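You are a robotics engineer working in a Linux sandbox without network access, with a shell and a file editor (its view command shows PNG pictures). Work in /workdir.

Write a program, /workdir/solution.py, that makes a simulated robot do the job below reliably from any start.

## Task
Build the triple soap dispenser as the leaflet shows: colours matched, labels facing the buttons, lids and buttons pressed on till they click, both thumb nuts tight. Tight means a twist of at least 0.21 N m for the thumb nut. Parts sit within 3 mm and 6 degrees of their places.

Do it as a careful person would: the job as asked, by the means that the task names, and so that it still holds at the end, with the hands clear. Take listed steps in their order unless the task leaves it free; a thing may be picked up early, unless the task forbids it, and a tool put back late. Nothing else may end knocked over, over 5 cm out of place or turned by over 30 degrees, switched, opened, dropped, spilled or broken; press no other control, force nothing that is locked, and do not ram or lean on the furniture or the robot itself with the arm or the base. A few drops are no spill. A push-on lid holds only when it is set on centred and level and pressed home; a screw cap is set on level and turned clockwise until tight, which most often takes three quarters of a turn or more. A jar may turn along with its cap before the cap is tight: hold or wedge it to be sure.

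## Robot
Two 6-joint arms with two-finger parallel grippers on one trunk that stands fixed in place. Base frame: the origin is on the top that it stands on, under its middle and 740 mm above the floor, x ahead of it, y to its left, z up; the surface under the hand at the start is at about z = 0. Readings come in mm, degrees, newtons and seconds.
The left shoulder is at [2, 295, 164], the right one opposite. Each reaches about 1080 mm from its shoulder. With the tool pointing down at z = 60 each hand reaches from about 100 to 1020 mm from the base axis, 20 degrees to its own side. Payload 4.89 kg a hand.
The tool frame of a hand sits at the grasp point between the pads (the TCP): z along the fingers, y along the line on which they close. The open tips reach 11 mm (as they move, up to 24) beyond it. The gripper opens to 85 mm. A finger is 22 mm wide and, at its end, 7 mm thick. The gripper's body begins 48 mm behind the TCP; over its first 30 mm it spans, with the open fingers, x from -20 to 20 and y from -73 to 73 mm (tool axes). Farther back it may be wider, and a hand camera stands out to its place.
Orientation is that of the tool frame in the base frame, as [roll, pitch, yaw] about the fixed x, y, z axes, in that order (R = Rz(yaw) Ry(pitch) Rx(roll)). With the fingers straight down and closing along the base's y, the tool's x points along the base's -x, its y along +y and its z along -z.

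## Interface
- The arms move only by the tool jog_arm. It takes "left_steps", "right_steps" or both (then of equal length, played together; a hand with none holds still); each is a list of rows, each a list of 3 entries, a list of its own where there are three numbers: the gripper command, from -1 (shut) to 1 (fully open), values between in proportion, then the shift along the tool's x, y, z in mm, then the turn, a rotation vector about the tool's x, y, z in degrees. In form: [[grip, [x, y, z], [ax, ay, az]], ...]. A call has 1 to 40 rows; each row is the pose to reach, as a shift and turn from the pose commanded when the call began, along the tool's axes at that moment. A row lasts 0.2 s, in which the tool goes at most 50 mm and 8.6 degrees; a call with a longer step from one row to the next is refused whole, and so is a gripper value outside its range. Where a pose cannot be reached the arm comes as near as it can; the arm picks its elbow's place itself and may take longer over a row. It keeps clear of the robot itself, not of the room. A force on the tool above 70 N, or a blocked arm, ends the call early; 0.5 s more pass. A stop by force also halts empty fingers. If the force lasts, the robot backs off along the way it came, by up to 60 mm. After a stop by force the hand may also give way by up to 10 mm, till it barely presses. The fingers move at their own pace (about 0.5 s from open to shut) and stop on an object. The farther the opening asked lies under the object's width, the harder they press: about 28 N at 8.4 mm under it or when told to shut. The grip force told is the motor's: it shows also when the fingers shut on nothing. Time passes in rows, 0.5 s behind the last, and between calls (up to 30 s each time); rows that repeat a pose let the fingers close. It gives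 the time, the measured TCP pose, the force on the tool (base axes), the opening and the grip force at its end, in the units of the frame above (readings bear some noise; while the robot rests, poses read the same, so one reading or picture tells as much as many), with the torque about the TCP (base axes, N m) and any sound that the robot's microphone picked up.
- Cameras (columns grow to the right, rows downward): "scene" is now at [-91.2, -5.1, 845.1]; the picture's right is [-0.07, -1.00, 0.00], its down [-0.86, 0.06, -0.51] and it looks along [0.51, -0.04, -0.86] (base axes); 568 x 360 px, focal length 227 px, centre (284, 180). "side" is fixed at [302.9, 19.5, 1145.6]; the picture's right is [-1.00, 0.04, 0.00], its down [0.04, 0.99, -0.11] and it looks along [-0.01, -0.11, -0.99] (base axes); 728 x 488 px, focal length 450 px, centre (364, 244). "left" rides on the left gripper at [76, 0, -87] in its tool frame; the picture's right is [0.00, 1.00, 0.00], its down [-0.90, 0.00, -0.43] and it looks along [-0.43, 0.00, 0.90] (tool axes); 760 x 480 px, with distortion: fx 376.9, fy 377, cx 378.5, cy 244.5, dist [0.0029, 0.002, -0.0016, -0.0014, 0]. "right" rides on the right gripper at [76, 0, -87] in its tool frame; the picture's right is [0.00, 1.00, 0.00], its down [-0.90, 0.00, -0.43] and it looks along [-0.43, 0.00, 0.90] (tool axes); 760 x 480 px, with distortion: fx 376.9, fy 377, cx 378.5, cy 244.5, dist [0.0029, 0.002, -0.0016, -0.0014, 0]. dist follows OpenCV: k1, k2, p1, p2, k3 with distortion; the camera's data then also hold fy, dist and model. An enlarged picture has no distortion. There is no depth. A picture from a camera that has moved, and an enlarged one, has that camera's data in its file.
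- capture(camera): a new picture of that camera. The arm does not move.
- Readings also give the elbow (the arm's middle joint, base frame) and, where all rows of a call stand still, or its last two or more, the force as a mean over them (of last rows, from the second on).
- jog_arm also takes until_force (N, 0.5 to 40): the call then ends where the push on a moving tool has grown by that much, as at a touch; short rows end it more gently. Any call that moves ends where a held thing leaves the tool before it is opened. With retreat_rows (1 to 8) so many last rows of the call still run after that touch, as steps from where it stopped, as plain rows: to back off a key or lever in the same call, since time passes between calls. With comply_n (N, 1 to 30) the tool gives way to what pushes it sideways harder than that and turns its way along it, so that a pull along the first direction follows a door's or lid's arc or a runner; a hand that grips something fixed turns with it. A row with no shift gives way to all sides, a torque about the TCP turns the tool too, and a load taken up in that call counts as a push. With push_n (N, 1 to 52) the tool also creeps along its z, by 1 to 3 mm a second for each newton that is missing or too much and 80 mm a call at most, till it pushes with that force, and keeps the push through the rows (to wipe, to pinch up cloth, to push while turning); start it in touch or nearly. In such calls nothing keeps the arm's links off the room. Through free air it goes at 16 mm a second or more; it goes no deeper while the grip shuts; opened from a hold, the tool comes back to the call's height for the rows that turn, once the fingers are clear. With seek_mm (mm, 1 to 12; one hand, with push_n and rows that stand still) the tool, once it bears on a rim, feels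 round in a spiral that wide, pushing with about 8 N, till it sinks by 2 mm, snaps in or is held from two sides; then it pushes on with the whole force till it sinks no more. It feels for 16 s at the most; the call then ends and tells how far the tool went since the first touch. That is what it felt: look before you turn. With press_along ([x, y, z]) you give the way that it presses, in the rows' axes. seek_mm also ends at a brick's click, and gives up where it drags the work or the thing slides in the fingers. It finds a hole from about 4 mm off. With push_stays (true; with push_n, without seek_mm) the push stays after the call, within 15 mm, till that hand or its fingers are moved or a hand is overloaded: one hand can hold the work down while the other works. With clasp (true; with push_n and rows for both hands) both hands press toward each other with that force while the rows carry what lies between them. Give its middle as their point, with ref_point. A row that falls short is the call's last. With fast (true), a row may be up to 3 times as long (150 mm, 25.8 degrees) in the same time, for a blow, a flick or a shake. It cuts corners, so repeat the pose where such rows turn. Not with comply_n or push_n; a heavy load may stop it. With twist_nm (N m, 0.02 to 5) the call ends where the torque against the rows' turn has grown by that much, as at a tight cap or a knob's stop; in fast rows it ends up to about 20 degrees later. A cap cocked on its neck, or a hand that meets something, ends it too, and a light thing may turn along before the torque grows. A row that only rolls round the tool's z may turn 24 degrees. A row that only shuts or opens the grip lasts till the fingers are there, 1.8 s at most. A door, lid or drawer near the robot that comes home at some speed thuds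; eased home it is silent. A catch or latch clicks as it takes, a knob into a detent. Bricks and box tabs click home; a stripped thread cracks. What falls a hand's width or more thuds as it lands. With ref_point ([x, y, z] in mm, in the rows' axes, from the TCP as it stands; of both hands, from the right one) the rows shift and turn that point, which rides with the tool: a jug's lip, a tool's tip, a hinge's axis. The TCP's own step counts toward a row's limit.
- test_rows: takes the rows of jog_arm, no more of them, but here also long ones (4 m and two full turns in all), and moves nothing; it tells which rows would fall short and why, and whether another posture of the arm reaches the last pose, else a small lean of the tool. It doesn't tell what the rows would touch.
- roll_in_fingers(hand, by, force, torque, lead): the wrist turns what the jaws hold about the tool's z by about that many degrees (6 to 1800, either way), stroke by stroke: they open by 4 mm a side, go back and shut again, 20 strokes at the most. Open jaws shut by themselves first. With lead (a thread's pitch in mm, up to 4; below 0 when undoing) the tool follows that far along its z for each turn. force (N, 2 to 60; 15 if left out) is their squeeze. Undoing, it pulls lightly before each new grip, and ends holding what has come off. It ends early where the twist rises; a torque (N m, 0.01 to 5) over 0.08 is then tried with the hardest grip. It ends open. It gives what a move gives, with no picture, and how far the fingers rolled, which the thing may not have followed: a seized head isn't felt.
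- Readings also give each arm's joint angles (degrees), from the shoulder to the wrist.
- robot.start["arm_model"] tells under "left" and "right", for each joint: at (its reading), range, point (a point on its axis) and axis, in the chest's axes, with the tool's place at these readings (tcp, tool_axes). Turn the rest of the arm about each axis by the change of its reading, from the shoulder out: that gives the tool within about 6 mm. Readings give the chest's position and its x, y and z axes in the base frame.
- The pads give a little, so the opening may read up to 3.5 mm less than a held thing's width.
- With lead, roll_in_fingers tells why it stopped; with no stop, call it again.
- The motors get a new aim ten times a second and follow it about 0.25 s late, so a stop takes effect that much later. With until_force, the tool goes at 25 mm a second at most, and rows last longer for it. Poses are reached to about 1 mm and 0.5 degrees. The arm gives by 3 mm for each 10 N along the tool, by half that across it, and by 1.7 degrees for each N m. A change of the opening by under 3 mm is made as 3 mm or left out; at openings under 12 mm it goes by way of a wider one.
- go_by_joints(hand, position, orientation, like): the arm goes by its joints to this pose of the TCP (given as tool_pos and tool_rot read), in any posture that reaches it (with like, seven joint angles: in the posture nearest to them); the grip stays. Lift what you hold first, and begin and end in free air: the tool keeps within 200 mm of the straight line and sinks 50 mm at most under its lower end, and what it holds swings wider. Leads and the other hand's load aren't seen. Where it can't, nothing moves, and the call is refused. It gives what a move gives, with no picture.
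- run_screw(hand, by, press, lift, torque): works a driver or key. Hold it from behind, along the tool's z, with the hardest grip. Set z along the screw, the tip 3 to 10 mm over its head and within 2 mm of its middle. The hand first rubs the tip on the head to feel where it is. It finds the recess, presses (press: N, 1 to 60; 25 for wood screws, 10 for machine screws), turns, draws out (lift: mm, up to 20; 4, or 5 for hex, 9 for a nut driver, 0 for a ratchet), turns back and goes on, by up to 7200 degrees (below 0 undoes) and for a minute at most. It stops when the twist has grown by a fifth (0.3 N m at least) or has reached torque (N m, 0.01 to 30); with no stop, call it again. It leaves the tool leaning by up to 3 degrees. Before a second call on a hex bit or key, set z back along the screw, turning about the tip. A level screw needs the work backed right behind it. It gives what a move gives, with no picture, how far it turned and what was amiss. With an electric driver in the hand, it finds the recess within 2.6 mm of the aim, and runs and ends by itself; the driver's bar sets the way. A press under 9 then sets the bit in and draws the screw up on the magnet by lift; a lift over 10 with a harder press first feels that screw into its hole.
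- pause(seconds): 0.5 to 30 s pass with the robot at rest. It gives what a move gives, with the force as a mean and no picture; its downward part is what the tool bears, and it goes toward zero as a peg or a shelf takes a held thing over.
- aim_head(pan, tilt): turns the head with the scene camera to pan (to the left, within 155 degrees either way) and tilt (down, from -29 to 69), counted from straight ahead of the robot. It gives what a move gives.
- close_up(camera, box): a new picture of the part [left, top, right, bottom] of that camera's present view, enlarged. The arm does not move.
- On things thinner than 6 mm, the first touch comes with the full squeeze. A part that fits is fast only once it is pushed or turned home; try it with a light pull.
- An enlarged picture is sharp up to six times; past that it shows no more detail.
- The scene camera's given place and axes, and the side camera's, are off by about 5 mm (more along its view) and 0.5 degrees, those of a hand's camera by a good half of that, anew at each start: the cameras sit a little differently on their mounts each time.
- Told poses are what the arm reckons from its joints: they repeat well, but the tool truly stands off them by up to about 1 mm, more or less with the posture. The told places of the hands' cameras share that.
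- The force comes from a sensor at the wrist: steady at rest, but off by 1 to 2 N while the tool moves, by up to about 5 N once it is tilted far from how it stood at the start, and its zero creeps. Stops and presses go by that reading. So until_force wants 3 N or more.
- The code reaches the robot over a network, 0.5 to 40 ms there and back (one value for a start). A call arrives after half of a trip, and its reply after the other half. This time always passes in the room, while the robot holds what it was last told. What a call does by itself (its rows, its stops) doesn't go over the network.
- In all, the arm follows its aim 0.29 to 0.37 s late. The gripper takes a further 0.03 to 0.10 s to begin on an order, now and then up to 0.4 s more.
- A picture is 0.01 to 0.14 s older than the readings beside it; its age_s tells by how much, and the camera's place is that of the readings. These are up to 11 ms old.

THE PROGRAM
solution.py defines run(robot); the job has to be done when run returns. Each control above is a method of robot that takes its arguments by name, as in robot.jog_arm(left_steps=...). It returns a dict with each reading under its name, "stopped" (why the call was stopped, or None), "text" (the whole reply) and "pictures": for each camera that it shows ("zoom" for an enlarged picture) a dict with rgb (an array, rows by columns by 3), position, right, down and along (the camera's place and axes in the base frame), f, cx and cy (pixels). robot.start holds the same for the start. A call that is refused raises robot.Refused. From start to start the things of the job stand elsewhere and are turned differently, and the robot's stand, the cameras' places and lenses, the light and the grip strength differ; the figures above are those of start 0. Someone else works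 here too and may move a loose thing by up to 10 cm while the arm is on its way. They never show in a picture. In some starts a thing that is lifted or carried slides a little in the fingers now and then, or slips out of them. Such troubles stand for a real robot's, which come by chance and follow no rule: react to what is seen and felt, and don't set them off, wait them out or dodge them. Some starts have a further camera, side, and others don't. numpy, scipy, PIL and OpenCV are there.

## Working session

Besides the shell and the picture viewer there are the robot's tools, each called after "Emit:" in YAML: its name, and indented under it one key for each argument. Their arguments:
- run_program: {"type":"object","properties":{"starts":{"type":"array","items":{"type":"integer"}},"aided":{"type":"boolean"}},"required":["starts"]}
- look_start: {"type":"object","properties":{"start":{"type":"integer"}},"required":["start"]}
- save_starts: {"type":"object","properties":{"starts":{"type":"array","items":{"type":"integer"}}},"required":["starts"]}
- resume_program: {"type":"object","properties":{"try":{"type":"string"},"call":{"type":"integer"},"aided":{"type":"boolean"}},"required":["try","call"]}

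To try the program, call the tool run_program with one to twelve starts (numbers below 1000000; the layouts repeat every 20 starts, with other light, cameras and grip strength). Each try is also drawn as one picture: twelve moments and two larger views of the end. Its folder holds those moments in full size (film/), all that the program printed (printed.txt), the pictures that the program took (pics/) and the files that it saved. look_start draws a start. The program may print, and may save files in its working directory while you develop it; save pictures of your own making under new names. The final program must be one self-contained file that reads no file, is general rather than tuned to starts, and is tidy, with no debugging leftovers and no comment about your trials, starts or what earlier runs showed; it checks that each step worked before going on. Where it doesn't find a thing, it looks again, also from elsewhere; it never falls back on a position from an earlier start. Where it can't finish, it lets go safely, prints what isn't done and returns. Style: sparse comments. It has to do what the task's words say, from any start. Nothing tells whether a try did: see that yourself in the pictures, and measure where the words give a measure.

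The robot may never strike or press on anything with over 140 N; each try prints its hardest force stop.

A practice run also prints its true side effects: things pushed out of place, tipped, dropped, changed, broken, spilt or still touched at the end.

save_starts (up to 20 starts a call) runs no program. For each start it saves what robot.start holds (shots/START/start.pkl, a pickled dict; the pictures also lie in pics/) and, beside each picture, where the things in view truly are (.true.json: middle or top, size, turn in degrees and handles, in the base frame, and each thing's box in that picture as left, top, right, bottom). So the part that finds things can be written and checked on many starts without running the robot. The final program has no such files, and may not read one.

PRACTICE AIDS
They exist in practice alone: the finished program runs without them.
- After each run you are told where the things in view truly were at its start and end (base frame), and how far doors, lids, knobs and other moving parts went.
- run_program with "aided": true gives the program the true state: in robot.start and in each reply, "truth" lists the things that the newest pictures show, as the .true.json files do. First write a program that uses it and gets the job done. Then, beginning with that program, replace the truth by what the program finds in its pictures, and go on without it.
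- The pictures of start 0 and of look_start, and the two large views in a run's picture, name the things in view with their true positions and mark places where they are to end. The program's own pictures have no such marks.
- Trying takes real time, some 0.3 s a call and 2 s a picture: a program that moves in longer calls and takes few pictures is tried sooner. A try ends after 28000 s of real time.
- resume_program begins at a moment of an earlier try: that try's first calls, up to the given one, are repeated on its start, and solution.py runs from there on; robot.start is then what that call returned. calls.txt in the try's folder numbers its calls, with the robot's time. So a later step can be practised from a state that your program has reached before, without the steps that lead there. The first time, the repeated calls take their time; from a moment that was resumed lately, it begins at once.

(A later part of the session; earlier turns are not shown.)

```bash
cd /workdir && sed -n 620,1130p solution.py
```

```text
    mount = mounted(inv(camera) @ inv(max(fits, key=lambda f: f[1])[0]) @ camera)
    frame = find_frame(views[0], FRAME)
    for reach in () if frame is None else (3, 2, 2):
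        level = raised(frame, -frame[2, 3])
        outlines = [Outline(twin, fingers, np.eye(4), count=500).search(reach) for twin in in_tool]
        outlines.append(Outline(views[0], FRAME, level, count=2400).search(reach))

        def shifts(x):
            poses = [np.eye(4)] * len(views) + [nudged(level, x[6:])]
            return [o.shift(T, o.view.T @ pose(x[:3], turn(x[3:6]))) for o, T in zip(outlines, poses)]

        x = align(outlines, shifts, [9, 9, 9, 1.5, 1.5, 0.2, 9, 9, 2, 0, 0, 2], 1.5)
        mount, frame = mounted(mount @ pose(x[:3], turn(x[3:6]))), nudged(frame, x[6:])
    return mount


def find_trays(view, level):
    """Pose and half sizes of the beige trays that lie wholly in view."""
    x, y = np.mgrid[0:760:2, -700:700:2]
    pixels = view.project(np.stack([x, y, np.full(x.shape, 10)], -1))
    beige = blueness(cv2.GaussianBlur(view.rgb, (0, 0), 2)) < level
    beige &= sum(view.likeness(colour) for colour in HUES) < 0.5
    mask = np.uint8((view.sample(pixels, np.float32(beige)) > 0.5) & view.inside(pixels))
    mask = cv2.morphologyEx(mask, cv2.MORPH_OPEN, np.ones((3, 3), np.uint8))
    trays = []
    for contour in cv2.findContours(mask, cv2.RETR_EXTERNAL, cv2.CHAIN_APPROX_SIMPLE)[0]:
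        (column, row), (wide, high), angle = cv2.minAreaRect(contour)
        if 128 < min(wide, high) < 146 and 140 < max(wide, high) < 162 and cv2.contourArea(contour) > 0.6 * wide * high:
            trays.append((pose([2 * row, 2 * column - 700, 0], yaw=-angle), np.array([high, wide])))
    return trays


def brightness(view, shape, T):
    """How bright the shape's place is beside the picture's usual level."""
    hull = cv2.convexHull(np.int32(view.project(apply(T, corners_of(shape)))))
    mask = cv2.fillConvexPoly(np.zeros(view.rgb.shape[:2], np.uint8), hull, 1) > 0
    grey = view.rgb.max(2)
    return np.median(grey[mask]) / np.percentile(grey, 70) if mask.any() else 1.0


def guesses(view, shape, rests, known):
    """(misfit from 0 to 1, pose) for the ways the shape may lie on a blob; rests(place) lists the ways it can lie."""
    points = corners_of(shape)
    allowed = np.clip(0.1 * np.ptp(points, axis=0).max(), 3, 8)
    for corners, place in blobs(view, shape[0][1], known):
        size = np.ptp(corners @ COMPASS.T, axis=0).max() / view.scale(place)
        if 0.3 < size / norm(np.ptp(points, axis=0)) < 1.6 and view.inside(corners, 2).all():
            for poses in rests(place):
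                misfit, guess = lay_on_blob(view, corners, points, poses)[0]
                if misfit < allowed and on_table(guess):
                    yield misfit / allowed, guess


def find_parts(view, shape, rests, known):
    """(rating, pose) for each place where the shape is seen lying."""
    found, material = [], shape[0][1]
    for misfit, guess in sorted(guesses(view, shape, rests, known), key=lambda g: g[0])[:40]:
        T, rating = fit([view], shape, guess, FLAT, (3 + 4 * misfit, 2), known)
        light = brightness(view, shape, T)
        if rating > 0.35 and not (material == "grey" and light < 0.55) and not (material == "black" and light > 0.7):
            found.append((rating - 0.15 * misfit, T))
    return found


def label_turn(views, colour, T, known=()):
    """The turn that brings the tank's -y side onto its label, or None if the views don't tell."""
    x, z = np.mgrid[-16:17:4, 28:54:3].reshape(2, -1)
    shares = {}
    for view, angle in itertools.product(views, (0, 90, 180, 270)):
        side = T @ pose(yaw=angle)
        points = apply(side, np.c_[x, np.full(len(x), -26.2), z])
        if unit(view.eye - points.mean(0)) @ side[:3, 1] < -0.3:
            pixels = view.project(points)
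            seen = view.inside(pixels, 2)
            seen &= view.first_hit(pixels, list(known) + view.hands)[0] > apply(inv(view.T), points)[:, 2]
            if seen.mean() > 0.4:
                shares[angle] = (view.sample(pixels[seen, None], view.likeness(colour)) < 0.3).mean()
    pale = [angle for angle, share in shares.items() if share > 0.6]
    if not pale and len(shares) == 3:
        return 540 - sum(shares)
    return pale[0] if len(pale) == 1 else None


# ---------------------------------------------------------------- arms

class Trouble(Exception):
    """A step that did not work."""


MISHAPS = (Trouble, ValueError, IndexError, cv2.error)


class Arm:
    def __init__(self, robot, side, readings):
        self.robot, self.side, self.readings = robot, side, readings
        self.sign = 1 if side == "left" else -1
        model = robot.start["arm_model"][side]
        points = np.array(model["point"]) + robot.start["chest position"]
        self.base = points[0]
        self.offset = abs((points[6] - points[0]) @ model["axis"][1])
        self.wrist_length = abs((np.array(model["tcp"]) - model["point"][5]) @ model["axis"][6])
        self.upper, self.fore = (norm(np.cross(points[k + 1] - points[k], model["axis"][1])) for k in (2, 3))
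        self.wall, self.leaflet = 550.0, 450.0
        self.aim = self.tool
        self.grip = 1.0
        self.mount, self.gains = np.eye(4), np.ones(3)
        self.holding, self.held, self.span = None, None, 0.0
        self.wide = View(robot.start["pictures"][side])
        self.camera = inv(self.tool) @ self.wide.told
        self.stirred = False
        self.heard = ""

    @property
    def tool(self):
        axes = Rotation.from_euler("xyz", self.readings[self.side + "_tool_rot"], degrees=True).as_matrix()
        return pose(self.readings[self.side + "_tool_pos"], axes)

    @property
    def opening(self):
        return float(self.readings[self.side + "_opening"])

    @property
    def force(self):
        return np.array(self.readings[self.side + "_contact_force"], float)

    @property
    def torque(self):
        return np.array(self.readings[self.side + "_ft_torque"], float)

    @property
    def slipped(self):
        return self.opening < 0.6 * self.span

    def call(self, name, **arguments):
        try:
            reply = getattr(self.robot, name)(**arguments)
        except self.robot.Refused as refusal:
            raise Trouble(f"{name} was refused: {refusal}") from refusal
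        self.readings.update(reply)
        self.stirred |= name == "jog_arm"
        self.heard += reply.get("heard", "")
        return reply

    def look(self, points=None, margin=6.0):
        """A picture from the hand camera, enlarged on the points if any are given."""
        if self.stirred:
            self.call("pause", seconds=0.5)
            self.stirred = False
        box = None
        if points is not None:
            self.wide.T = self.tool @ self.camera @ self.mount
            pixels = self.wide.project(points)
            pad = margin * self.wide.scale(np.mean(points, 0))
            low, high = np.maximum(pixels.min(0) - pad, 0), np.minimum(pixels.max(0) + pad, self.wide.size)
            share = max(((high - low) / self.wide.size).max(), 0.25)
            if share < 0.85:
                half = self.wide.size * share / 2
                middle = np.clip((low + high) / 2, half, self.wide.size - half)
                box = [int(v) for v in (*(middle - half), *(middle + half))]
        if box:
            view = View(self.call("close_up", camera=self.side, box=box)["pictures"]["zoom"], self.mount, self.gains)
        else:
            view = View(self.call("capture", camera=self.side)["pictures"][self.side], self.mount, self.gains)
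        view.tool = view.told @ inv(self.camera)
        view.hands = placed(gripper_shape(round(self.opening, 1))[:-3], view.tool)
        return view

    def arm_plane(self, place, axis):
        """The wrist's middle and the level direction in which the arm reaches out."""
        wrist = place - self.wrist_length * axis
        d = wrist - self.base
        angle = np.arctan2(d[1], d[0]) + self.sign * np.arcsin(min(self.offset / norm(d[:2]), 1.0))
        return wrist, np.array([np.cos(angle), np.sin(angle), 0.0])

    def unrolled(self, place, axis):
        """The tool's axes with its last joint at zero."""
        x = unit(np.cross(np.cross(UP, self.arm_plane(place, axis)[1]), axis))
        return np.c_[x, np.cross(axis, x), axis]

    def roll(self, T):
        return yaw_of(self.unrolled(T[:3, 3], T[:3, 2]).T @ T[:3, :3])

    def joints(self, T):
        """The elbow and the three corners of the wrist, how far the arm is stretched, and its level direction."""
        wrist, out = self.arm_plane(T[:3, 3], T[:3, 2])
        corner = wrist + 100 * self.unrolled(T[:3, 3], T[:3, 2])[:, 0]
        r, z = (corner - self.base) @ out, (corner - self.base)[2]
        stretch = np.hypot(r, z)
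        bend = (self.upper ** 2 + stretch ** 2 - self.fore ** 2) / (2 * self.upper * stretch)
        rise = np.arctan2(z, r) + np.arccos(np.clip(bend, -1, 1))
        elbow = self.base + self.upper * (np.cos(rise) * out + np.sin(rise) * UP)
        return np.array([elbow, self.base + r * out + z * UP, corner, wrist]), stretch, out

    def room(self, T):
        """Roughly how far the pose is from folding the arm, leaving its range, or meeting what stands around."""
        joints, stretch, out = self.joints(T)
        hand = apply(T, [[100, 0, -100], [-58, 0, -105], [0, 73, -60], [0, -73, -60], [0, 0, 20]])
        x, y, z = np.r_[joints, hand].T
        girth = np.r_[np.full(4, 60), np.full(5, 5)]
        ahead = np.where((abs(y) < 320) & (z < 370), np.maximum(self.leaflet + 0.3 * z, T[0, 3] + 95), 700)
        return min(stretch - 140, 800 - stretch, norm((hand - self.base) @ np.array([out, UP]).T).min() - 85,
                   norm((joints[3] - self.base)[:2]) - self.offset - 15, 4 * (173 - abs(self.roll(T))),
                   (self.wall - 10 - girth - self.sign * y).min(), (ahead - girth - x).min(),
                   (z - girth)[:-1].min() - 10, norm((T[:3, 3] - self.base * [1, -1, 1])[:2]) - 270)

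    def between(self, a, b, step=36.0, swing=8.0):
        """Poses from a to b, easing in and out, that keep the last joint in its range."""
        first, last = self.roll(a), self.roll(b)

        def at(t):
            place, axis = a[:3, 3] + t * (b - a)[:3, 3], unit(a[:3, 2] + t * (b - a)[:3, 2])
            return pose(place, self.unrolled(place, axis) @ turn([0, 0, first + t * (last - first)]))

        times = np.linspace(0, 1, 25)
        fine = [at(t) for t in times]
        spent = np.cumsum([0] + [max(norm((q - p)[:3, 3]) / step, norm(turn_of(inv(p) @ q)) / swing, 1e-6)
                                 for p, q in zip(fine, fine[1:])])
        shares = np.r_[0.4, np.ones(max(int(np.ceil(spent[-1] - 0.8)), 0)), 0.4]
        return [at(t) for t in np.interp(np.cumsum(shares) / shares.sum() * spent[-1], spent, times)]

    def rows(self, poses):
        rows, spin = [], np.zeros(3)
        for T in inv(self.aim) @ poses:
            spin = min(turn_of(T), turn_of(T) - 360 * unit(turn_of(T)), key=lambda v: norm(v - spin))
            rows.append([self.grip, T[:3, 3].tolist(), spin.tolist()])
        return {self.side + "_steps": rows}

    def play(self, poses, **options):
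        """Goes through the poses; returns why the arm stopped early, if it did."""
        poses = list(poses)
        while poses:
            turned = np.cumsum([norm(turn_of(inv(p) @ q)) for p, q in zip([self.aim] + poses, poses[:40])])
            count = max(int((turned < 170).sum()), 1)
            stopped = self.call("jog_arm", **self.rows(poses[:count]), **options)["stopped"]
            if stopped:
                self.aim = self.tool
                return stopped
            self.aim, poses = poses[count - 1], poses[count:]
        return None

    def route(self, stations, **pace):
        return [T for a, b in zip([self.aim] + list(stations), stations) for T in self.between(a, b, **pace)]

    def reaches(self, stations):
        try:
            reply = self.robot.test_rows(**self.rows(self.route(stations, step=400.0, swing=60.0)))
        except self.robot.Refused:
            return False
        return "short" not in reply["text"]

    def go(self, *stations, **pace):
        """Moves through free air."""
        if norm(turn_of(inv(self.tool) @ self.aim)) > 1:
            self.aim = self.tool
        for _ in range(2):
            stopped = self.play(self.route(stations, **pace))
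            error = inv(self.tool) @ stations[-1]
            if not stopped and norm(error[:3, 3]) < 1.5 and norm(turn_of(error)) < 0.7:
                return
            self.aim, stations = self.tool, stations[-1:]
            if stopped or norm(error[:3, 3]) > 30:
                break
        if stopped or norm(error[:3, 3]) > 8:
            raise Trouble(f"the {self.side} arm stopped on its way: {stopped or 'out of reach'}")

    def toward(self, T):
        """The aim that brings the measured pose nearest to T; the arm moves in whole mm and half degrees."""
        spin = turn(np.round(2 * turn_of(T @ inv(self.tool))) / 2)
        return pose(self.aim[:3, 3] + np.round((T - self.tool)[:3, 3]), spin @ self.aim[:3, :3])

    def line(self, target, step, **options):
        start, change = self.aim, inv(self.aim) @ target
        n = int(np.ceil(max(norm(change[:3, 3]) / step, norm(turn_of(change)) / 6, 1)))
        return self.play([start @ pose(change[:3, 3] * i / n, turn(turn_of(change) * i / n))
                          for i in range(1, n + 1)], **options)

    def spin(self, angle, step=23.5, **options):
        """Rolls the hand, clockwise as it looks."""
        n = int(np.ceil(abs(angle) / step))
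        return self.play([self.aim @ pose(yaw=angle * i / n) for i in range(1, n + 1)], **options)

    def sink(self, depth, step=2.0, force=5.0):
        """Goes straight down; tells whether it touched something."""
        start, height = self.aim, self.tool[2, 3]
        stopped = self.line(raised(start, -depth), step, until_force=force)
        if stopped:
            self.aim = raised(start, self.tool[2, 3] - height)
        return bool(stopped)

    def bear_down(self, force, zero, stride=3.0):
        """One step toward pressing down with that force, giving way to what pushes sideways."""
        felt = self.force - zero
        aside = np.clip(0.2 * felt[:2], -1.2, 1.2) * (norm(felt[:2]) > 1.2)
        self.play([pose([*aside, -np.clip(0.4 * (force - felt[2]), -30, stride)]) @ self.aim])
        return (self.force - zero)[2]

    def open(self, width):
        self.grip = float(np.clip(width / 42.5 - 1, -1, 1))
        for _ in range(3):
            self.play([self.aim])
            if abs(self.opening - width) < 3.5 if width else self.readings[self.side + "_grasp_force"] > 10:
                return



# ---------------------------------------------------------------- parts

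# width, tips: where the fingers take it; waist: where they take it to turn it over; entry: how deep it slides into
# its seat; short: how far above the seat it is let go; push: how hard it is put in; period: its symmetry;
# falls: the turns that lay it down in its other ways of resting
Kind = namedtuple("Kind", "width tips waist grip_yaws grip_shifts entry short push period falls")
ANY_YAW = range(0, 360, 15)
KINDS = {
    "nozzle": Kind(24.0, 32.5, 29.5, ANY_YAW, (0,), 28, 0, 8, 15, ((0, 73), (0, 180))),
    "valve": Kind(12.6, 15.0, 21.0, ANY_YAW, (0,), 17, 7, 22, 15, ((0, 93), (0, 180))),
    "tank": Kind(52.0, 47.0, 36.0, (0, 90, 180, 270), (0,), 14, 0, 8, 360, ((0, 90), (0, 180))),
    "lid": Kind(18.0, 13.5, 9.0, range(0, 360, 45), (0,), 6, 0, 9, 90, ((0, 90), (0, 145), (0, 180))),
    "button": Kind(40.0, 9.0, 14.0, (90, 270), (-3.5, 3.5), 16, 0, 9, 180, ((90, 0), (0, 90), (0, 180))),
    "bar": Kind(26.0, -5.0, 4.0, (0, 180), (0,), 26, 0, 8, 180, ((90, 0),)),
    "nut": Kind(29.5, 3.0, 10.5, ANY_YAW, (0,), 18, 12, 5, 15, ((0, 90), (0, 180))),
}
STEPS = ([("nozzle", None, [x, 0, DECK - 28]) for x in (-PITCH, 0, PITCH)]
         + [("valve", None, [x, 0, DECK - 2]) for x in (-PITCH, 0, PITCH)]
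         + [(kind, colour, [(k - 1) * PITCH, y, z])
            for kind, y, z in (("tank", 0, DECK), ("lid", 0, DECK + 66), ("button", -TAB, DECK))
            for k, colour in enumerate(COLOURS)]
         + [("bar", None, [0, 0, SHOULDER])]
         + [("nut", None, [x, 0, SHOULDER + 8]) for x in (-POST, POST)])
GAPE = 9.0
TIGHT, TIGHT_ENOUGH = 0.33, 0.26  # N m
LEANS = (0, 15, -15, 25, -25, 35, -35)
VIEWPOINTS = ((110, 60, 0), (90, 10, 0), (110, 0, 15), (220, 60, 0), (130, 130, -10), (130, -60, 45))  # up, back, lean
BLOCKED = 1000.0

# grasp: the tool's pose in the part's frame; ends: the poses, all as good, to which the part is to go
Move = namedtuple("Move", "grasp width ends")


def pad_drop(lean):
    """How far the corner of a leaning finger hangs below the middle of its tip."""
    return 6.1 * abs(np.sin(np.radians(lean))) + 4.75 * (1 - np.cos(np.radians(lean)))


class Part:
    def __init__(self, kind, colour, T=np.eye(4)):
        self.kind, self.colour, self.T = kind, colour, T
        self.shape, self.spec = part_shape(kind, colour), KINDS[kind]
        self.cloud = np.concatenate([surface_points(solid) for solid, _ in self.shape])
        self.corners = corners_of(self.shape)
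        self.height = self.corners[:, 2].max()
        self.least = 0.37 if colour else 0.45  # the rating from which a picture counts as showing it
        self.sure = False  # whether it is known which way up it lies
        self.labelled = kind != "tank"

    def middle(self, T=None):
        return apply(self.T if T is None else T, [0, 0, self.height / 2])

    def laid(self, axes, place):
        """The pose in which it rests on that place with these axes."""
        return pose(place - [*self.middle(pose(axes=axes))[:2], (self.corners @ axes[2]).min()], axes)

    def spun(self, T, yaw):
        return nudged(T, np.array([0, 0, 0, 0, 0, yaw]), about=[0, 0, self.height / 2])

    def upright_moves(self, end, lean, floor, lift):
        """Moves that carry the standing part to the end pose or its like."""
        tips = max(self.spec.tips, floor + 1.5 - self.T[2, 3]) + pad_drop(lean) + lift
        ends = [end @ pose(yaw=a) for a in range(0, 360, self.spec.period)]
        return [Move(pointing_down([0, 0, tips], yaw, lean) @ pose([shift, 0, -tip_reach(self.spec.width)]),
                     self.spec.width, ends) for yaw in self.spec.grip_yaws for shift in self.spec.grip_shifts]

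    def turning_moves(self, spot, lean):
        """Moves that take the part by its waist and set it on the spot, upright or a quarter turn nearer to that."""
        moves = []
        for yaw in ANY_YAW if self.spec.period == 15 else range(0, 360, 90):
            side = turn([0, 0, yaw])
            up = self.T[2, :3] @ side
            pitch = np.degrees(np.arctan2(-up[0], up[2]))
            if abs(pitch) > 170:
                pitch = np.copysign(180, lean) + wrap(pitch, 180)
            left = pitch - np.clip(pitch, -100, 100)
            width = np.ptp(self.corners @ side[:, 1])
            if abs(up[1]) > 0.35 or width > 60 or abs(lean - pitch + left) > 62:
                continue
            end = self.laid(turn([0, left, 0]) @ side.T, spot)
            depth = -6 if self.kind == "tank" else 6
            for T, a in ((self.T, lean), (end, lean - pitch + left)):
                above = self.spec.waist * T[2, 2] - (self.corners @ T[2, :3]).min()
                depth = min(depth, (above - 1.5 - pad_drop(a)) / np.cos(np.radians(a)))
            grasp = pointing_down([0, 0, self.spec.waist], yaw, lean - pitch) @ pose([0, 0, depth - tip_reach(width)])
            moves.append((abs(up[1]), Move(grasp, width, [self.spun(end, a) for a in ANY_YAW])))
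        return [move for slope, move in moves if slope < min(m[0] for m in moves) + 0.07]

    def pinching_moves(self, ends, lean):
        """Moves that lift the part as it lies, by any two opposite sides."""
        cloud, moves = apply(self.T, self.cloud), []
        axis = self.T[:3, 0 if abs(self.T[2, 2]) > 0.95 else 2]
        heading = np.degrees(np.arctan2(axis[1], axis[0]))
        lowest = max(cloud[:, 2].min() + 1.5 + pad_drop(lean), cloud[:, 2].max() - 30)
        for yaw, shift, lift in itertools.product(range(0, 360, 90), (0, -8, 8), (0, 4, 8)):
            tips = pointing_down([*self.middle()[:2], lowest + lift], heading + yaw, lean)
            x, y, z = (apply(inv(tips), cloud) - [shift, 0, 0]).T
            between, firm = y[(abs(x) < 11) & (z < 0)], y[(abs(x) < 7) & (z < -2)]
            if len(firm) and np.ptp(between) < min(np.ptp(firm) + 0.6, 75):
                grasp = tips @ pose([shift, (firm.min() + firm.max()) / 2, -tip_reach(np.ptp(firm))])
                moves.append(Move(inv(self.T) @ grasp, np.ptp(firm), ends))
        return moves


# ---------------------------------------------------------------- what is where

class Scene:
    def __init__(self, arms):
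        self.arms = arms
        self.frame = None
        self.trays, self.holders = [], []
        self.loose = []
        self.fitted = []  # their poses are relative to the frame

    def assembly(self, without=None):
        return FRAME + [(solid.moved(part.T), material) for part in self.fitted if part is not without
                        for solid, material in part.shape]

    def bodies(self, without=None, frame=True):
        found = placed(self.assembly(without), self.frame) if frame and self.frame is not None else []
        for part in self.loose:
            found += placed(part.shape, part.T) if part is not without else []
        for arm in self.arms:
            found += placed(arm.holding.shape, arm.tool @ arm.held) if arm.holding not in (None, without) else []
        return found + [(HOLDER, None, pose(place)) for place in self.holders]

    def obstacles(self, without=None):
        clouds = [apply(part.T, part.cloud) for part in self.loose if part is not without]
        clouds += [surface_points(HOLDER) + place for place in self.holders]
        for T, half in self.trays:
            edge = np.linspace([-1, 1], [1, 1], 100)
            rim = np.r_[edge, -edge, edge[:, ::-1], -edge[:, ::-1]] * (half - 2)
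            clouds.append(apply(T, np.c_[rim, np.full(400, TRAY_RIM)]))
        if self.frame is not None:
            clouds += [apply(self.frame, surface_points(solid)) for solid, _ in FRAME]
            clouds += [apply(self.frame @ part.T, part.cloud) for part in self.fitted if part is not without]
        return clouds

    def tray_depth(self, points):
        """How far the points lie inside a tray's edge."""
        depths = [(half - abs(apply(inv(T), points)[..., :2])).min(-1) for T, half in self.trays]
        return np.max(depths + [np.full(np.shape(points)[:-1], -200.0)], 0)

    def floor(self, place):
        return TRAY if len(self.trays) < 2 or self.tray_depth(place) > 0 else 0.0

    def rests(self, part, fallen, place):
        """For each way in which the part may rest at that place, its poses at all headings."""
        level = place[2] if place[2] > DECK - 2 else self.floor(place)
        ways = [((0, 0), level)] + [(fall, level) for fall in part.spec.falls] * fallen
        if part.kind == "bar":
            ways = [((0, 0), level + BAR_REST)] + ways * fallen
        yaws = range(0, 180, 2 if part.kind == "bar" else 10)
        return [[part.laid(turn([0, 0, yaw]) @ turn([*fall, 0]), z * UP)
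                 for yaw in (range(0, 360, 10) if fall[1] % 180 else yaws if part.spec.period > 15 else [0])]
                for fall, z in ways]

    def missing(self, kind, colour):
        have = self.loose + self.fitted + [arm.holding for arm in self.arms if arm.holding]
        return (sum(step[:2] == (kind, colour) for step in STEPS)
                - sum((part.kind, part.colour) == (kind, colour) for part in have))

    def measure(self, part, view):
        """Corrects a loose part's pose; gives how well the view bears it out."""
        sigmas = [4, 4, 1.5, 4, 4, 4] if tilt_of(part.T) > 5 else [4, 4, 0.4, 0, 0, 4 * (part.spec.period > 15)]
        T, rating = fit([view], part.shape, part.T, sigmas, (4, 2, 0.8), self.bodies(part), count=500)
        part.T = T
        return rating

    def take_stock(self, arm, view, fallen=True):
        """Forgets the parts that have left their places, and notes the missing ones that the view shows."""
        for part in list(self.loose):
            rating, seen = agreement([view], part.shape, part.T, self.bodies(part), slack=2.0)
            if rating < 0.25 and seen > 0.4 and norm((part.middle() - view.eye)[:2]) < 250:
                self.loose.remove(part)
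        for level in (-0.045, -0.07, -0.055):
            for T, half in find_trays(view, level):
                self.trays = [(T, half)] + [tray for tray in self.trays if norm((T - tray[0])[:3, 3]) > 200]
        known, found = self.bodies(), []
        for sort in dict.fromkeys(step[:2] for step in STEPS if self.missing(*step[:2])):
            rests = functools.partial(self.rests, Part(*sort), fallen)
            found += [(rating, Part(*sort, T)) for rating, T in find_parts(view, part_shape(*sort), rests, known)]
        tried = []
        for rating, part in sorted(found, key=lambda f: -f[0]):
            taken = self.loose + [other for other in tried if other.kind == part.kind]
            free = all(norm((part.middle() - other.middle())[:2]) > 18 for other in taken)
            if free and self.missing(part.kind, part.colour) and rating > part.least - 0.04:
                tried.append(part)
                if rating > 0.7 or self.measure(part, arm.look(apply(part.T, part.corners), 12)) > part.least + 0.04:
                    part.sure = not fallen
                    self.loose.append(part)

    def evidence(self, part, T, views):
        """How well the views bear out that pose: its outline, and the holes that tell one end from the other."""
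        known, ratings, bonus = self.bodies(part), [], 0.0
        holes = [piece for piece in part.shape if piece[1] == "hole"]
        for view in views:
            seen, rating = fit([view], part.shape, T, [1.5, 1.5, 0, 0, 0, 0], (3, 0.8), known)
            ratings.append(rating)
            around = known + placed(part.shape[:1], seen)
            if holes and Outline(view, holes, seen, around).seen > 0.7:
                bonus += fit([view], holes, seen, [1, 1, 0, 0, 0, 0], (2, 0.8), around, seen[:3, :3])[1] - 0.3
        return np.mean(ratings) + 0.5 * np.clip(bonus, -0.3, 0.3)

    def settle(self, part, views):
        """Works out from views from several sides how a part lies; gives how well they bear it out."""
```

```bash
cd /workdir && sed -n 1130,1460p solution.py
```

```text
        """Works out from views from several sides how a part lies; gives how well they bear it out."""
        known, starts = self.bodies(part), [part.T]
        for view in views:
            for _, guess in guesses(view, part.shape, functools.partial(self.rests, part, True), known):
                for T in (guess, part.spun(guess, 180)):
                    new = all(cKDTree(apply(other, part.corners)).query(apply(T, part.corners))[0].max() > 5
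                              or T[:3, 2] @ other[:3, 2] < 0.9 for other in starts)
                    if new and norm((part.middle(T) - part.middle())[:2]) < 45:
                        starts.append(T)
        about = [0, 0, part.height / 2]
        fits = [fit(views, part.shape, T, [5, 5, 0.3, 0, 0, 8], (5, 2, 0.8), known, about=about) for T in starts[:24]]
        resting = [T for T, _ in sorted(fits, key=lambda f: -f[1])[:6]]
        leaning = [fit(views, part.shape, T, [12, 12, 12, 20, 20, 20], reaches, known, about=about)
                   for T in resting for reaches in ((7, 4, 2, 0.8), (20, 14, 8, 4, 2, 0.8))]
        fits = ([(T, self.evidence(part, T, views)) for T in resting]
                + [(T, self.evidence(part, T, views) - 0.05) for T, _ in sorted(leaning, key=lambda f: -f[1])[:6]])
        part.T, rating = max(fits, key=lambda f: f[1])
        if part.kind == "bar" and tilt_of(part.T) > 90:
            part.T = part.T @ pose([0, 0, part.height], turn([180, 0, 0]))
        if part.spec.period == 15:
            part.T = part.T @ pose(yaw=np.degrees(np.arctan2(part.T[2, 1], part.T[2, 0])))
        return rating

    def track_frame(self, view, close=False):
        shape, others = self.assembly(), self.bodies(frame=False)
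        rating = 0.0
        if self.frame is not None:
            level = raised(self.frame, -self.frame[2, 3])
            sigmas, reaches = ([1.5, 1.5, 0.4, 0, 0, 0.1], (2, 0.8)) if close else ([3, 3, 0.4, 0, 0, 1], (4, 1.5))
            T, rating = fit([view], shape, level, sigmas, reaches, others, about=apply(inv(level), view.tool[:3, 3]),
                            count=2400)
        if rating < (0.3 if close else 0.45):
            T = None if close else find_frame(view, shape, others)
            if T is None:
                return False
        self.frame = T
        return True

    def track_held(self, arm, view, fresh=False):
        """Corrects the pose of the part in the fingers, where it may have slid down or swung."""
        if arm.slipped:
            raise Trouble("it slipped out of the fingers")
        part, others = arm.holding, self.bodies(arm.holding)
        axes, pivot = turn([0, 0, yaw_of(view.tool @ pose(yaw=90)) - 90]), apply(inv(arm.held), [0, 0, 18])
        spin = 2 if part.kind == "lid" else 0.2
        sigmas = np.array([1.5, 0.4, 0.15, 0, 0.5, spin] if fresh else [0.15, 0.15, 0.3, 0, 0.4, spin / 4])
        view = copy.copy(view)
        view.benefit = 0.45

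        def attempt(drop, swing, freedom, doubt):
            guess = raised(nudged(view.tool @ arm.held, np.array([0, 0, 0, 0, swing, 0]), axes, pivot), -drop)
            T, rating = fit([view], part.shape, guess, sigmas + freedom, (3, 1.5, 0.7), others, axes, pivot, 500)
            return T, rating - doubt - 0.1 * ((T - view.tool @ arm.held)[2, 3] > 1.5)

        swings, doubt = ((-6, -3, 0, 3, 6), 0.03) if part.kind == "bar" else ((-16, -8, 8, 16), 0.2)
        fits = ([attempt(0, 0, 0, 0)] + [attempt(drop, 0, [0, 0, 4, 0, 0, 0], 0.07) for drop in range(-8, 25, 4)]
                + [attempt(0, swing, [0, 0, 1, 0, 5, 0], doubt) for swing in swings])
        T, rating = max(fits, key=lambda f: f[1])
        held = inv(view.tool) @ T
        arm.held = held

    def rise(self, arm, part):
        """How far a picture shows a fitted part to stand above its seat; None if it doesn't show it there."""
        seat = self.frame @ part.T
        view = arm.look(apply(seat, part.corners), 20)
        T, rating = max((fit([view], part.shape, raised(seat, z), [1, 1, 4, 0, 0, 0.3], (4, 2, 0.8), self.bodies(part),
                             count=500) for z in (0, 6, 12)), key=lambda f: f[1])
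        return (T - seat)[2, 3] if rating > 0.45 and norm((T - seat)[:2, 3]) < 3.5 else None


# ---------------------------------------------------------------- getting about

class Pilot:
    def __init__(self, scene):
        self.scene, self.arms = scene, scene.arms
        self.failed = []  # tool poses that the hand could not get down to

    def park(self, arm):
        rest = pointing_down([400, arm.sign * 310, 600])
        if norm((arm.aim - rest)[:3, 3]) > 20:
            arm.go(*self.stations(arm, rest))

    def travel(self, arm, target):
        self.park(self.arms[arm is self.arms[0]])
        arm.go(*self.stations(arm, target))

    def stations(self, arm, target):
        """The way up, across and down to the target; it bows outward where the arm needs the room."""
        start = arm.aim
        if norm((target - start)[:2, 3]) < 12 and norm(turn_of(inv(start) @ target)) < 8:
            return [target]
        load = np.r_[[[0, 0, 30]], apply(arm.held, arm.holding.corners) if arm.holding else np.zeros((0, 3))]
        level = STUD_TOP + 20 + max(-(load @ T[2, :3]).min() for T in [start] + arm.between(start, target))
        up, over = (raised(T, np.clip(T[2, 3], level, level + 90) - T[2, 3]) for T in (start, target))
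        least = min(arm.room(up), arm.room(over), 8) - 3
        for via in self.detours(arm, up, over):
            if all(arm.room(T) > least for a, b in zip([up] + via, via + [over]) for T in arm.between(a, b)):
                climb, sink = abs(up - start).max() > 1, abs(over - target).max() > 1
                return ([up] if climb else []) + via + ([over] if sink else []) + [target]
        raise Trouble(f"the {arm.side} arm has no room to get there")

    def detours(self, arm, a, b):
        across = arm.between(a, b)
        middle = across[len(across) // 2]
        yield []
        for bow in (60, 120, 180):
            yield [pose([bow, 0, 0]) @ middle]
        for x, y in itertools.product((360, 440, 280), (200, 300, 100, 400)):
            hub = pointing_down([x, arm.sign * y, middle[2, 3] + 40])
            for T in (hub, middle, a, b):
                yield [pose(hub[:3, 3], T[:3, :3])]

    def cost(self, arm, T, opening, clouds, watch=None):
        """How awkward it is to come straight down to that pose; BLOCKED or more where it shouldn't be tried."""
        room = min(arm.room(raised(T, z)) for z in np.linspace(0, max(260 - T[2, 3], 40), 4))
        if room < 0:
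            return np.inf
        cost = abs(arm.roll(T)) / 30 + max(0, 30 - room) / 3 + BLOCKED * (room < 8)
        cost += 60 * sum(norm((T - other)[:3, 3]) < 8 and abs(T[:3, 1] @ other[:3, 1]) > 0.8 for other in self.failed)
        joints = arm.joints(T)[0]
        links = np.linspace(joints[:-1], joints[1:], 7).reshape(-1, 3)
        for cloud in clouds:
            if any(norm(cloud - point).min() < 70 for point in links[links[:, 2] < cloud[:, 2].max() + 70]):
                return np.inf
            if norm(cloud[:, :2] - T[:2, 3]).min() < 190:
                gap = min(clearance(raised(T, z), opening, cloud) for z in (0, 20, 50))
                if gap < -2:
                    return np.inf
                cost += max(0, 13 - gap) ** 2 / 5 + BLOCKED * (gap < 1.5)
                if watch is not None:
                    ray = (raised(T, 25) @ arm.camera)[:3, 3] - watch
                    along = (cloud - watch) @ unit(ray)
                    beside = norm(np.cross(cloud - watch, unit(ray)))
                    cost += 6 * ((along > 20) & (along < norm(ray)) & (beside < 6)).any()
        return cost

    def end_cost(self, arm, part, end, grasp, width, clouds):
        return self.cost(arm, end @ grasp, width + GAPE, clouds, apply(end, [0, 0, part.spec.entry]))

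    def best_end(self, arm, ends):
        """The one of these poses to which the arm brings its part most easily."""
        clouds, grasp = self.scene.obstacles(), inv(arm.held)
        costs = [self.end_cost(arm, arm.holding, end, grasp, arm.span, clouds) for end in ends]
        for k in np.argsort(costs):
            if costs[k] < np.inf and self.can_descend(arm, ends[k] @ grasp):
                return ends[k]
        raise Trouble("the hand has no room to put it there")

    def can_descend(self, arm, T):
        self.park(self.arms[arm is self.arms[0]])
        try:
            return arm.reaches(self.stations(arm, raised(T, 60)) + [T])
        except Trouble:
            return False

    def by_nearness(self, place):
        return self.arms[::1 if place[1] > self.scene.frame[1, 3] else -1]

    def plan(self, part, choices):
        """The arm and the best move from the first of the lists of moves that has one it can make."""
        clouds = self.scene.obstacles(part)
        for arm, moves in itertools.product(self.by_nearness(part.middle()), choices):
            options, memo = [], {}
            for move in moves:
                cost = self.cost(arm, part.T @ move.grasp, move.width + GAPE, clouds)
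                if cost < BLOCKED and move.ends:
                    ends = {tuple(np.round(T @ move.grasp, 1).ravel() + 0.0): T for T in move.ends}
                    memo.update({key: self.end_cost(arm, part, T, move.grasp, move.width, clouds)
                                 for key, T in ends.items() if key not in memo})
                    options.append((cost + min(memo[key] for key in ends), move))
            for cost, move in sorted(options, key=lambda o: o[0])[:4]:
                if cost < BLOCKED and self.can_descend(arm, part.T @ move.grasp):
                    return arm, move
        return None

    def free_spots(self, part):
        """Clear places, on a tray if there are any, that both hands reach from straight above; the best first."""
        ahead = range(250, int(self.arms[0].leaflet) - 30, 15)
        spots = np.array([(x, y, 0.0) for x in ahead for y in range(-345, 350, 15)])
        space = cKDTree(np.concatenate(self.scene.obstacles(part))[:, :2]).query(spots[:, :2])[0]
        merit = (np.minimum(space, 75) + 20 * (self.scene.tray_depth(spots) > 0) - 0.05 * norm(spots - part.middle())
                 - 0.2 * abs(norm(spots - self.scene.frame[:3, 3]) - 260))
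        chosen = []
        for spot in spots[space > 40][np.argsort(-merit[space > 40])]:
            if (len(chosen) < 5 and all(norm(spot - other) > 80 for other in chosen)
                    and all(arm.room(pointing_down(spot + z * UP)) > 15 for arm in self.arms for z in (30, 260))):
                chosen.append(spot + self.scene.floor(spot) * UP)
        return chosen

    def plan_fitting(self, part, seat):
        if tilt_of(part.T) > 20:
            return None
        floor, leans = self.scene.floor(part.middle()), LEANS[:1] if part.kind == "nut" else LEANS
        lifts = [lift for lift in (0, 4, 7) if part.spec.tips + lift < part.height - 5]
        return self.plan(part, [part.upright_moves(seat, lean, floor, lift) for lean in leans for lift in lifts])

    def plan_restaging(self, part):
        """A move that stands the part up in the clear or, failing that, lays it where that can be done."""
        spots, leans = self.free_spots(part), LEANS + (45, -45, 55)
        clouds, later, memo = self.scene.obstacles(part), copy.copy(part), {}
        tree = cKDTree(np.concatenate(clouds)[:, :2])

        def easy(arm, T, move):
            key = (arm.side, move.width, *np.round(T @ move.grasp, 1).ravel() + 0.0)
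            if key not in memo:
                memo[key] = self.cost(arm, T @ move.grasp, move.width + GAPE, clouds) < 40
            return memo[key]

        def handy(T):
            later.T = T
            if tilt_of(T) < 5:
                return part.kind == "nozzle" or tree.query(apply(T, part.cloud[::10])[:, :2])[0].min() > 6
            moves = [move for lean in leans[-5:] for move in later.turning_moves(np.zeros(3), lean)]
            return any(easy(arm, pose(spot) @ end, move) for move in moves for arm in self.arms if easy(arm, T, move)
                       for spot in spots for end in move.ends[::2])

        def choices():
            for spot in self.scene.holders if part.kind == "nozzle" and tilt_of(part.T) < 100 else spots:
                lists = [[move._replace(ends=list(filter(handy, move.ends))) for move in part.turning_moves(spot, lean)]
                         for lean in leans]
                yield lists if tilt_of(part.T) < 20 else [sum(lists, [])]
            for spot in spots:
                ends = list(filter(handy, (part.spun(part.laid(part.T[:3, :3], spot), yaw) for yaw in ANY_YAW)))
                yield [part.pinching_moves(ends, lean) for lean in leans if ends]

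        for lists in choices():
            plan = self.plan(part, lists)
            if plan:
                return plan
        raise Trouble("it lies where no hand can take it")


# ---------------------------------------------------------------- the job

class Job:
    def __init__(self, robot):
        readings = dict(robot.start)
        self.arms = [Arm(robot, side, readings) for side in ("left", "right")]
        self.scene = Scene(self.arms)
        self.pilot = Pilot(self.scene)
        self.arm = self.arms[0]  # the one at work
        self.done = 0
        self.misses = 0

    # ------------------------------------------------------------ looking

    def survey(self):
        for arm in sorted(self.arms, key=lambda arm: -abs(arm.aim[1, 3])):
            self.pilot.park(arm)
        for arm in reversed(self.arms):
            views = []
            for place in ([420, 0, 330], [440, arm.sign * 310, 420]):
                self.pilot.travel(arm, pointing_down(place, 0, 22))
                views.append(arm.look())
            arm.gains = colour_gains(views[1])
            for view in views:
                view.rgb *= np.float32(arm.gains)
            arm.mount = calibrate(views, gripper_shape(round(arm.opening, 1))[:-3])
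            arm.wall = table_edge(views[1], arm.sign)
            self.scene.track_frame(views[0])
            self.scene.take_stock(arm, views[1], fallen=False)

    def look_about(self):
        """Pictures from many places, the working arm's side first."""
        places = [(440, 310, 420, 0), (420, 0, 330, 0), (380, 200, 260, 0), (380, 380, 260, 0), (280, 0, 300, 0),
                  (420, 130, 280, 80), (440, 0, 280, 150), (380, 300, 260, -70), (520, 350, 260, 0)]
        for (x, y, z, yaw), arm in itertools.product(places, self.arms[::self.arm.sign]):
            T = pointing_down([x, arm.sign * y, z], -arm.sign * yaw, 22)
            if arm.room(T) > 8:
                arm.grip = arm.grip if arm.holding else 1.0
                self.pilot.travel(arm, T)
                yield arm, arm.look()

    def locate_frame(self):
        if not any(self.scene.track_frame(view) for _, view in self.look_about()):
            raise Trouble("the frame is nowhere to be seen")

    def search(self, kind, colour):
        """A loose part of that sort; looks about if none is known."""
        views = self.look_about()
        while True:
            parts = [part for part in self.scene.loose if (part.kind, part.colour) == (kind, colour)]
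            for part in sorted(parts, key=lambda part: (not part.sure, tilt_of(part.T) > 20)):
                if self.examine(part):
                    return part
                self.scene.loose.remove(part)
            arm, view = next(views, (None, None))
            if not view:
                raise Trouble("it is nowhere to be seen")
            if norm((view.eye - self.scene.frame[:3, 3])[:2]) < 150:
                self.scene.track_frame(view)
            self.scene.take_stock(arm, view)

    def views_of(self, part):
        """Slanting close pictures of a loose part from up to four sides."""
        clouds, place = self.scene.obstacles(), part.middle()
        for arm in self.pilot.by_nearness(place):
            poses = [next((T for T in (pointing_down(place + z * UP, yaw, lean) @ pose([back, 0, 0])
                                       for z, back, lean in VIEWPOINTS)
                           if self.pilot.cost(arm, T, 85, clouds) < 30), None) for yaw in (0, 90, 180, -90)]
            poses = [T for T in poses if T is not None]
            if len(poses) > 1:
                arm.grip = 1.0
                for T in poses:
                    if self.pilot.can_descend(arm, T):
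                        self.pilot.travel(arm, T)
                        yield arm.look(apply(part.T, part.corners), 25)
                return

    def examine(self, part):
        """Makes sure how a loose part lies and where its label is; tells whether it is really there."""
        views, more = [], self.views_of(part)
        if not part.sure:
            views = list(more)
            if not views or self.scene.settle(part, views) < part.least + 0.04:
                return False
            part.sure, part.labelled = True, part.kind != "tank"
        while not part.labelled and tilt_of(part.T) < 20:
            angle = label_turn(views, part.colour, part.T, self.scene.bodies(part))
            if angle is not None:
                part.T, part.labelled = part.T @ pose(yaw=angle), True
            else:
                views.append(next(more, None))
                if not views[-1] or self.scene.measure(part, views[-1]) < part.least:
                    return False
        return True

    # ------------------------------------------------------------ taking and putting

    def pick(self, part, move):
        arm, scene = self.arm, self.scene
```

```bash
cd /workdir && sed -n 1460,1760p solution.py
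```

```text
        arm, scene = self.arm, self.scene

        def goal(height):
            return raised(part.T @ move.grasp, height)

        arm.grip = (move.width + GAPE) / 42.5 - 1
        self.pilot.travel(arm, goal(max(245 - goal(0)[2, 3], 60)))
        scene.take_stock(arm, arm.look())
        if part not in scene.loose or self.pilot.cost(arm, goal(0), move.width + GAPE, scene.obstacles(part)) == np.inf:
            raise Trouble("things have been moved")
        arm.go(goal(60))
        if scene.measure(part, arm.look(apply(part.T, part.corners), 12)) < part.least:
            scene.loose.remove(part)
            raise Trouble("it is not where it was")
        part.sure = False
        over = apply(part.T, part.corners)[:, 2].max() - apply(goal(0), [0, 0, tip_reach(move.width)])[2] + 12
        if arm.line(arm.toward(goal(min(over, 55))), 15) or arm.sink((arm.tool - goal(0))[2, 3], 4, 6):
            if (arm.tool - goal(0))[2, 3] > 2:
                self.pilot.failed.append(goal(0))
                raise Trouble("the fingers met something")
            arm.play([raised(arm.aim, 2)])
        arm.open(0)
        if abs(arm.opening - move.width) > 3:
            arm.open(move.width + GAPE)
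            raise Trouble("the grip missed")
        arm.holding, arm.held, arm.span = part, inv(arm.tool) @ part.T, arm.opening
        arm.held[1, 3] = 0
        scene.loose.remove(part)
        if part.kind == "nozzle" and tilt_of(part.T) < 20 and part.T[2, 3] < 15:
            scene.holders.append(part.T[:3, 3])
        self.misses = 0
        arm.go(raised(arm.aim, 60), step=15)
        scene.track_held(arm, arm.look(apply(arm.tool @ arm.held, part.corners)), fresh=True)

    def let_go(self, zero):
        arm = self.arm
        if norm(arm.force - zero) > 4:
            arm.bear_down(1.5, zero)
        arm.holding = None
        arm.open(arm.span + GAPE)
        arm.go(raised(arm.aim, 45), step=15)

    def set_down(self, ends):
        arm, part = self.arm, self.arm.holding
        end = self.pilot.best_end(arm, ends)
        self.pilot.travel(arm, raised(end @ inv(arm.held), 45))
        self.scene.track_held(arm, arm.look(apply(arm.tool @ arm.held, part.corners), 12))
        arm.line(arm.toward(raised(end @ inv(arm.held), 36)), 5)
        zero = arm.force
        arm.sink(44, 2.5, 4)
        part.sure = max(tilt_of(part.T), tilt_of(end)) < 10
        part.T = pose([*(arm.tool @ arm.held - end)[:2, 3], 0]) @ end
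        self.scene.loose.insert(0, part)
        self.scene.holders = [place for place in self.scene.holders if norm(place - end[:3, 3]) > 10]
        self.let_go(zero)

    def lower(self, level, push, zero):
        """Feels the held part down until the tool is at that level."""
        arm = self.arm

        def left():
            return arm.tool[2, 3] - level

        arm.sink(left() + 3)
        lowest, idle, centre = left(), 0, arm.aim
        nudges = [radius * way for radius in (1.5, 3.0) for way in COMPASS[::4]]
        while left() > 1.3 and idle < 4 + len(nudges) and not arm.slipped:
            if idle < 4:
                arm.bear_down(push, zero)
                centre = arm.aim
            else:
                arm.play([pose([*nudges[idle - 4], 0]) @ centre])
            idle += 1
            if left() < lowest - 0.7:
                lowest, idle = left(), 0
        if idle > 4:
            arm.play([centre])

    def insert(self, place):
        arm, scene, part = self.arm, self.scene, self.arm.holding
        entry = part.spec.entry
        ends = [scene.frame @ pose(place, yaw=a) for a in range(0, 360, part.spec.period)]
        seat = inv(scene.frame) @ self.pilot.best_end(arm, ends)

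        def goal(height):
            return raised(scene.frame @ seat @ inv(arm.held), height)

        self.pilot.travel(arm, goal(max(STUD_TOP + 20 - place[2], 60)))
        before = goal(0)
        if not scene.track_frame(arm.look()):
            self.locate_frame()
        if norm((arm.aim - goal(0))[:2, 3]) > 8 or norm(turn_of(inv(before) @ goal(0))) > 5:
            raise Trouble("the frame has been moved")
        scene.track_held(arm, arm.look(apply(arm.tool @ arm.held, part.corners), 12))
        arm.go(goal(entry + 14), step=20)
        view = arm.look(np.r_[apply(arm.tool @ arm.held, part.corners), apply(scene.frame @ seat, part.corners)], 15)
        zero, arm.heard = arm.force, ""
        scene.track_held(arm, view)
        if not scene.track_frame(view, close=True) and not self.misses:
            raise Trouble("its seat is not where it was")
        for height in (9, 4):
            arm.line(arm.toward(goal(entry + height)), 5, until_force=8)
        self.lower(goal(part.spec.short)[2, 3], part.spec.push, zero)
        if (arm.tool - goal(0))[2, 3] > entry - 2.5:
            raise Trouble("it does not go in")
        part.T = seat
        scene.fitted.append(part)
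        self.let_go(zero)

    # ------------------------------------------------------------ making fast

    def press(self, part, most):
        """Presses a fitted part down with the finger tips; gives how far its top then stands above its place."""
        arm, opening = self.arm, 42 * (part.kind == "tank")
        height, clouds = part.height + tip_reach(opening), self.scene.obstacles(part)
        poses = [self.scene.frame @ part.T @ pointing_down([0, 0, height], yaw) @ pose([shift, 0, 0])
                 for yaw in part.spec.grip_yaws for shift in part.spec.grip_shifts]
        arm, T = min(itertools.product(self.arms, poses), key=lambda o: self.pilot.cost(*o, opening, clouds)
                     + norm(turn_of(inv(o[0].aim) @ o[1])) + 300 * (o[0] is not self.arm))
        arm.grip = opening / 42.5 - 1
        self.pilot.travel(arm, raised(T, part.spec.entry + 8))
        arm.line(arm.toward(raised(T, part.spec.entry + 3)), 5)
        zero = arm.force
        arm.sink(part.spec.entry + 8, 3)
        for _ in range(20):
            felt, rise = arm.bear_down(most + 3, zero), (arm.tool - T)[2, 3]
            home = self.clicked() if part.kind in ("lid", "button") else rise < 1.2 and felt > 12
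            if home or felt > most or rise < -4:
                break
        arm.go(raised(T, 30), step=15)
        return rise

    def clicked(self):
        return any("snap" in arm.heard or "click" in arm.heard for arm in self.arms)

    def screw(self, part):
        """Runs the nut down in long strokes, then tightens it by feel."""
        arm, scene, wide = self.arm, self.scene, part.spec.width + GAPE

        def upright(roll):
            centre = apply(scene.frame @ part.T, [0, 0, 6 + tip_reach(part.spec.width)])
            return pose(centre, arm.unrolled(centre, -UP) @ turn([0, 0, roll]))

        def take(roll):
            arm.spin(roll - arm.roll(arm.aim))
            arm.line(arm.toward(upright(roll)), 5)
            zeros = arm.force, arm.torque
            arm.open(0)
            if abs(arm.opening - part.spec.width) > 3:
                arm.open(wide)
                scene.fitted.remove(part)
                raise Trouble("it is not on its stud")
            arm.line(raised(arm.aim, -2), 5)
            return zeros

        def stroke(step):
            zero, felt, stopped = take(-165)[0], [], None
            while len(felt) < 2 and not stopped:
                stopped = arm.spin(165, step, twist_nm=0.12)
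                felt.append((arm.tool - upright(0))[:3, 3] + 0.1 * (arm.force - zero))
            scene.frame = pose([*np.mean(felt, 0)[:2], 0]) @ scene.frame
            return stopped

        def tighten():
            zero, most = take(-100)[1], 0.0
            for _ in range(25):
                arm.spin(2.5)
                most = max(most, (arm.torque - zero)[2])
                if most > TIGHT:
                    break
            return most

        arm.grip = wide / 42.5 - 1
        start = upright(arm.roll(arm.aim))
        self.pilot.travel(arm, raised(start, 40))
        arm.line(arm.toward(raised(start, 30)), 10)
        if arm.sink(30, 4):
            raise Trouble("the fingers met something")
        stiff, twist = False, 0.0
        for _ in range(15):
            rise = scene.rise(arm, part) or 0.0
            if not stiff:
                stiff = stroke(23.5 if rise > 2.5 else 9)
            elif rise > 4:  # cocked on the thread
                take(165)
                stiff = arm.spin(-330)
            else:
                twist = tighten()
                stiff = twist > 0.1
            arm.open(wide)
            if twist > TIGHT:
                break
        if twist < TIGHT_ENOUGH:
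            raise Trouble("it does not get tight")

    def secure(self, part):
        """Brings a part that has been put in its seat home, and checks that it is."""
        if part.kind == "nut":
            return self.screw(part)
        snaps = part.kind in ("lid", "button")
        if snaps or part.kind == "valve":
            rise = self.press(part, 55)
        else:
            rise = self.scene.rise(self.arm, part)
            if rise is None or abs(rise) > 2 or self.misses:
                rise = self.press(part, 15)
        if abs(rise) > 2.5:
            self.scene.fitted.remove(part)
            if rise > 0:
                part.T, part.sure = raised(self.scene.frame @ part.T, rise), False
                self.scene.loose.insert(0, part)
            raise Trouble("it does not sit in its place")
        if snaps and not self.clicked():
            raise Trouble("it has not clicked")

    # ------------------------------------------------------------ the steps in their order

    def advance(self, kind, colour, place):
        """Does the next thing that this step needs; tells whether the step is done."""
        scene, part = self.scene, self.arm.holding
        if part and self.arm.slipped:
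            self.arm.holding, part.T = None, pose(place)
            self.arm.open(85)
            if scene.rise(self.arm, part) is not None:
                scene.fitted.append(part)
        elif part and (self.misses > 1 or tilt_of(part.T) > 20):
            self.set_down([part.T])
        if len(scene.fitted) > self.done:
            scene.track_frame(self.arm.look())
        else:
            if not self.arm.holding:
                part = self.search(kind, colour)
                plan = self.pilot.plan_fitting(part, scene.frame @ pose(place))
                self.arm, move = plan or self.pilot.plan_restaging(part)
                self.pick(part, move)
                if not plan:
                    self.set_down(move.ends)
                    return False
            self.insert(place)
        self.secure(scene.fitted[-1])
        return True

    def back_off(self):
        self.misses += 1
        self.arm.call("pause", seconds=1.0)
        for arm in self.arms:
            arm.aim = arm.tool
            if arm.aim[2, 3] < 260:
                arm.line(raised(arm.aim, 50), 10)

    def build(self):
        if self.scene.frame is None:
            self.survey()
        if self.scene.frame is None:
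            self.locate_frame()
        for arm in self.arms:
            arm.leaflet = self.scene.frame[0, 3] + 150
        for kind, colour, place in STEPS[self.done:]:
            why = None
            for arm in self.arms:
                arm.heard = ""
            for _ in range(10):
                try:
                    if self.advance(kind, colour, place):
                        break
                except MISHAPS as trouble:
                    why = trouble
                    self.back_off()
            else:
                raise Trouble(f"{name_of(kind, colour)}: {why or 'it does not stay upright'}")
            self.done += 1

    def unload(self):
        part = self.arm.holding
        if part and not self.arm.slipped:
            self.set_down([part.T] + [part.laid(part.T[:3, :3], spot) for spot in self.pilot.free_spots(part)])

    def withdraw(self):
        for arm in self.arms[::self.arm.sign]:
            self.pilot.park(arm)


def name_of(kind, colour):
    return f"{colour} {kind}" if colour else kind


def run(robot):
    job = Job(robot)
    for work in (job.build, job.unload, job.withdraw):
        try:
            work()
        except MISHAPS as trouble:
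            print("Stopped:", trouble)
    if job.done < len(STEPS):
        print("Not done:", ", ".join(name_of(*step[:2]) for step in STEPS[job.done:]))
    else:
        print("The dispenser is built.")
```

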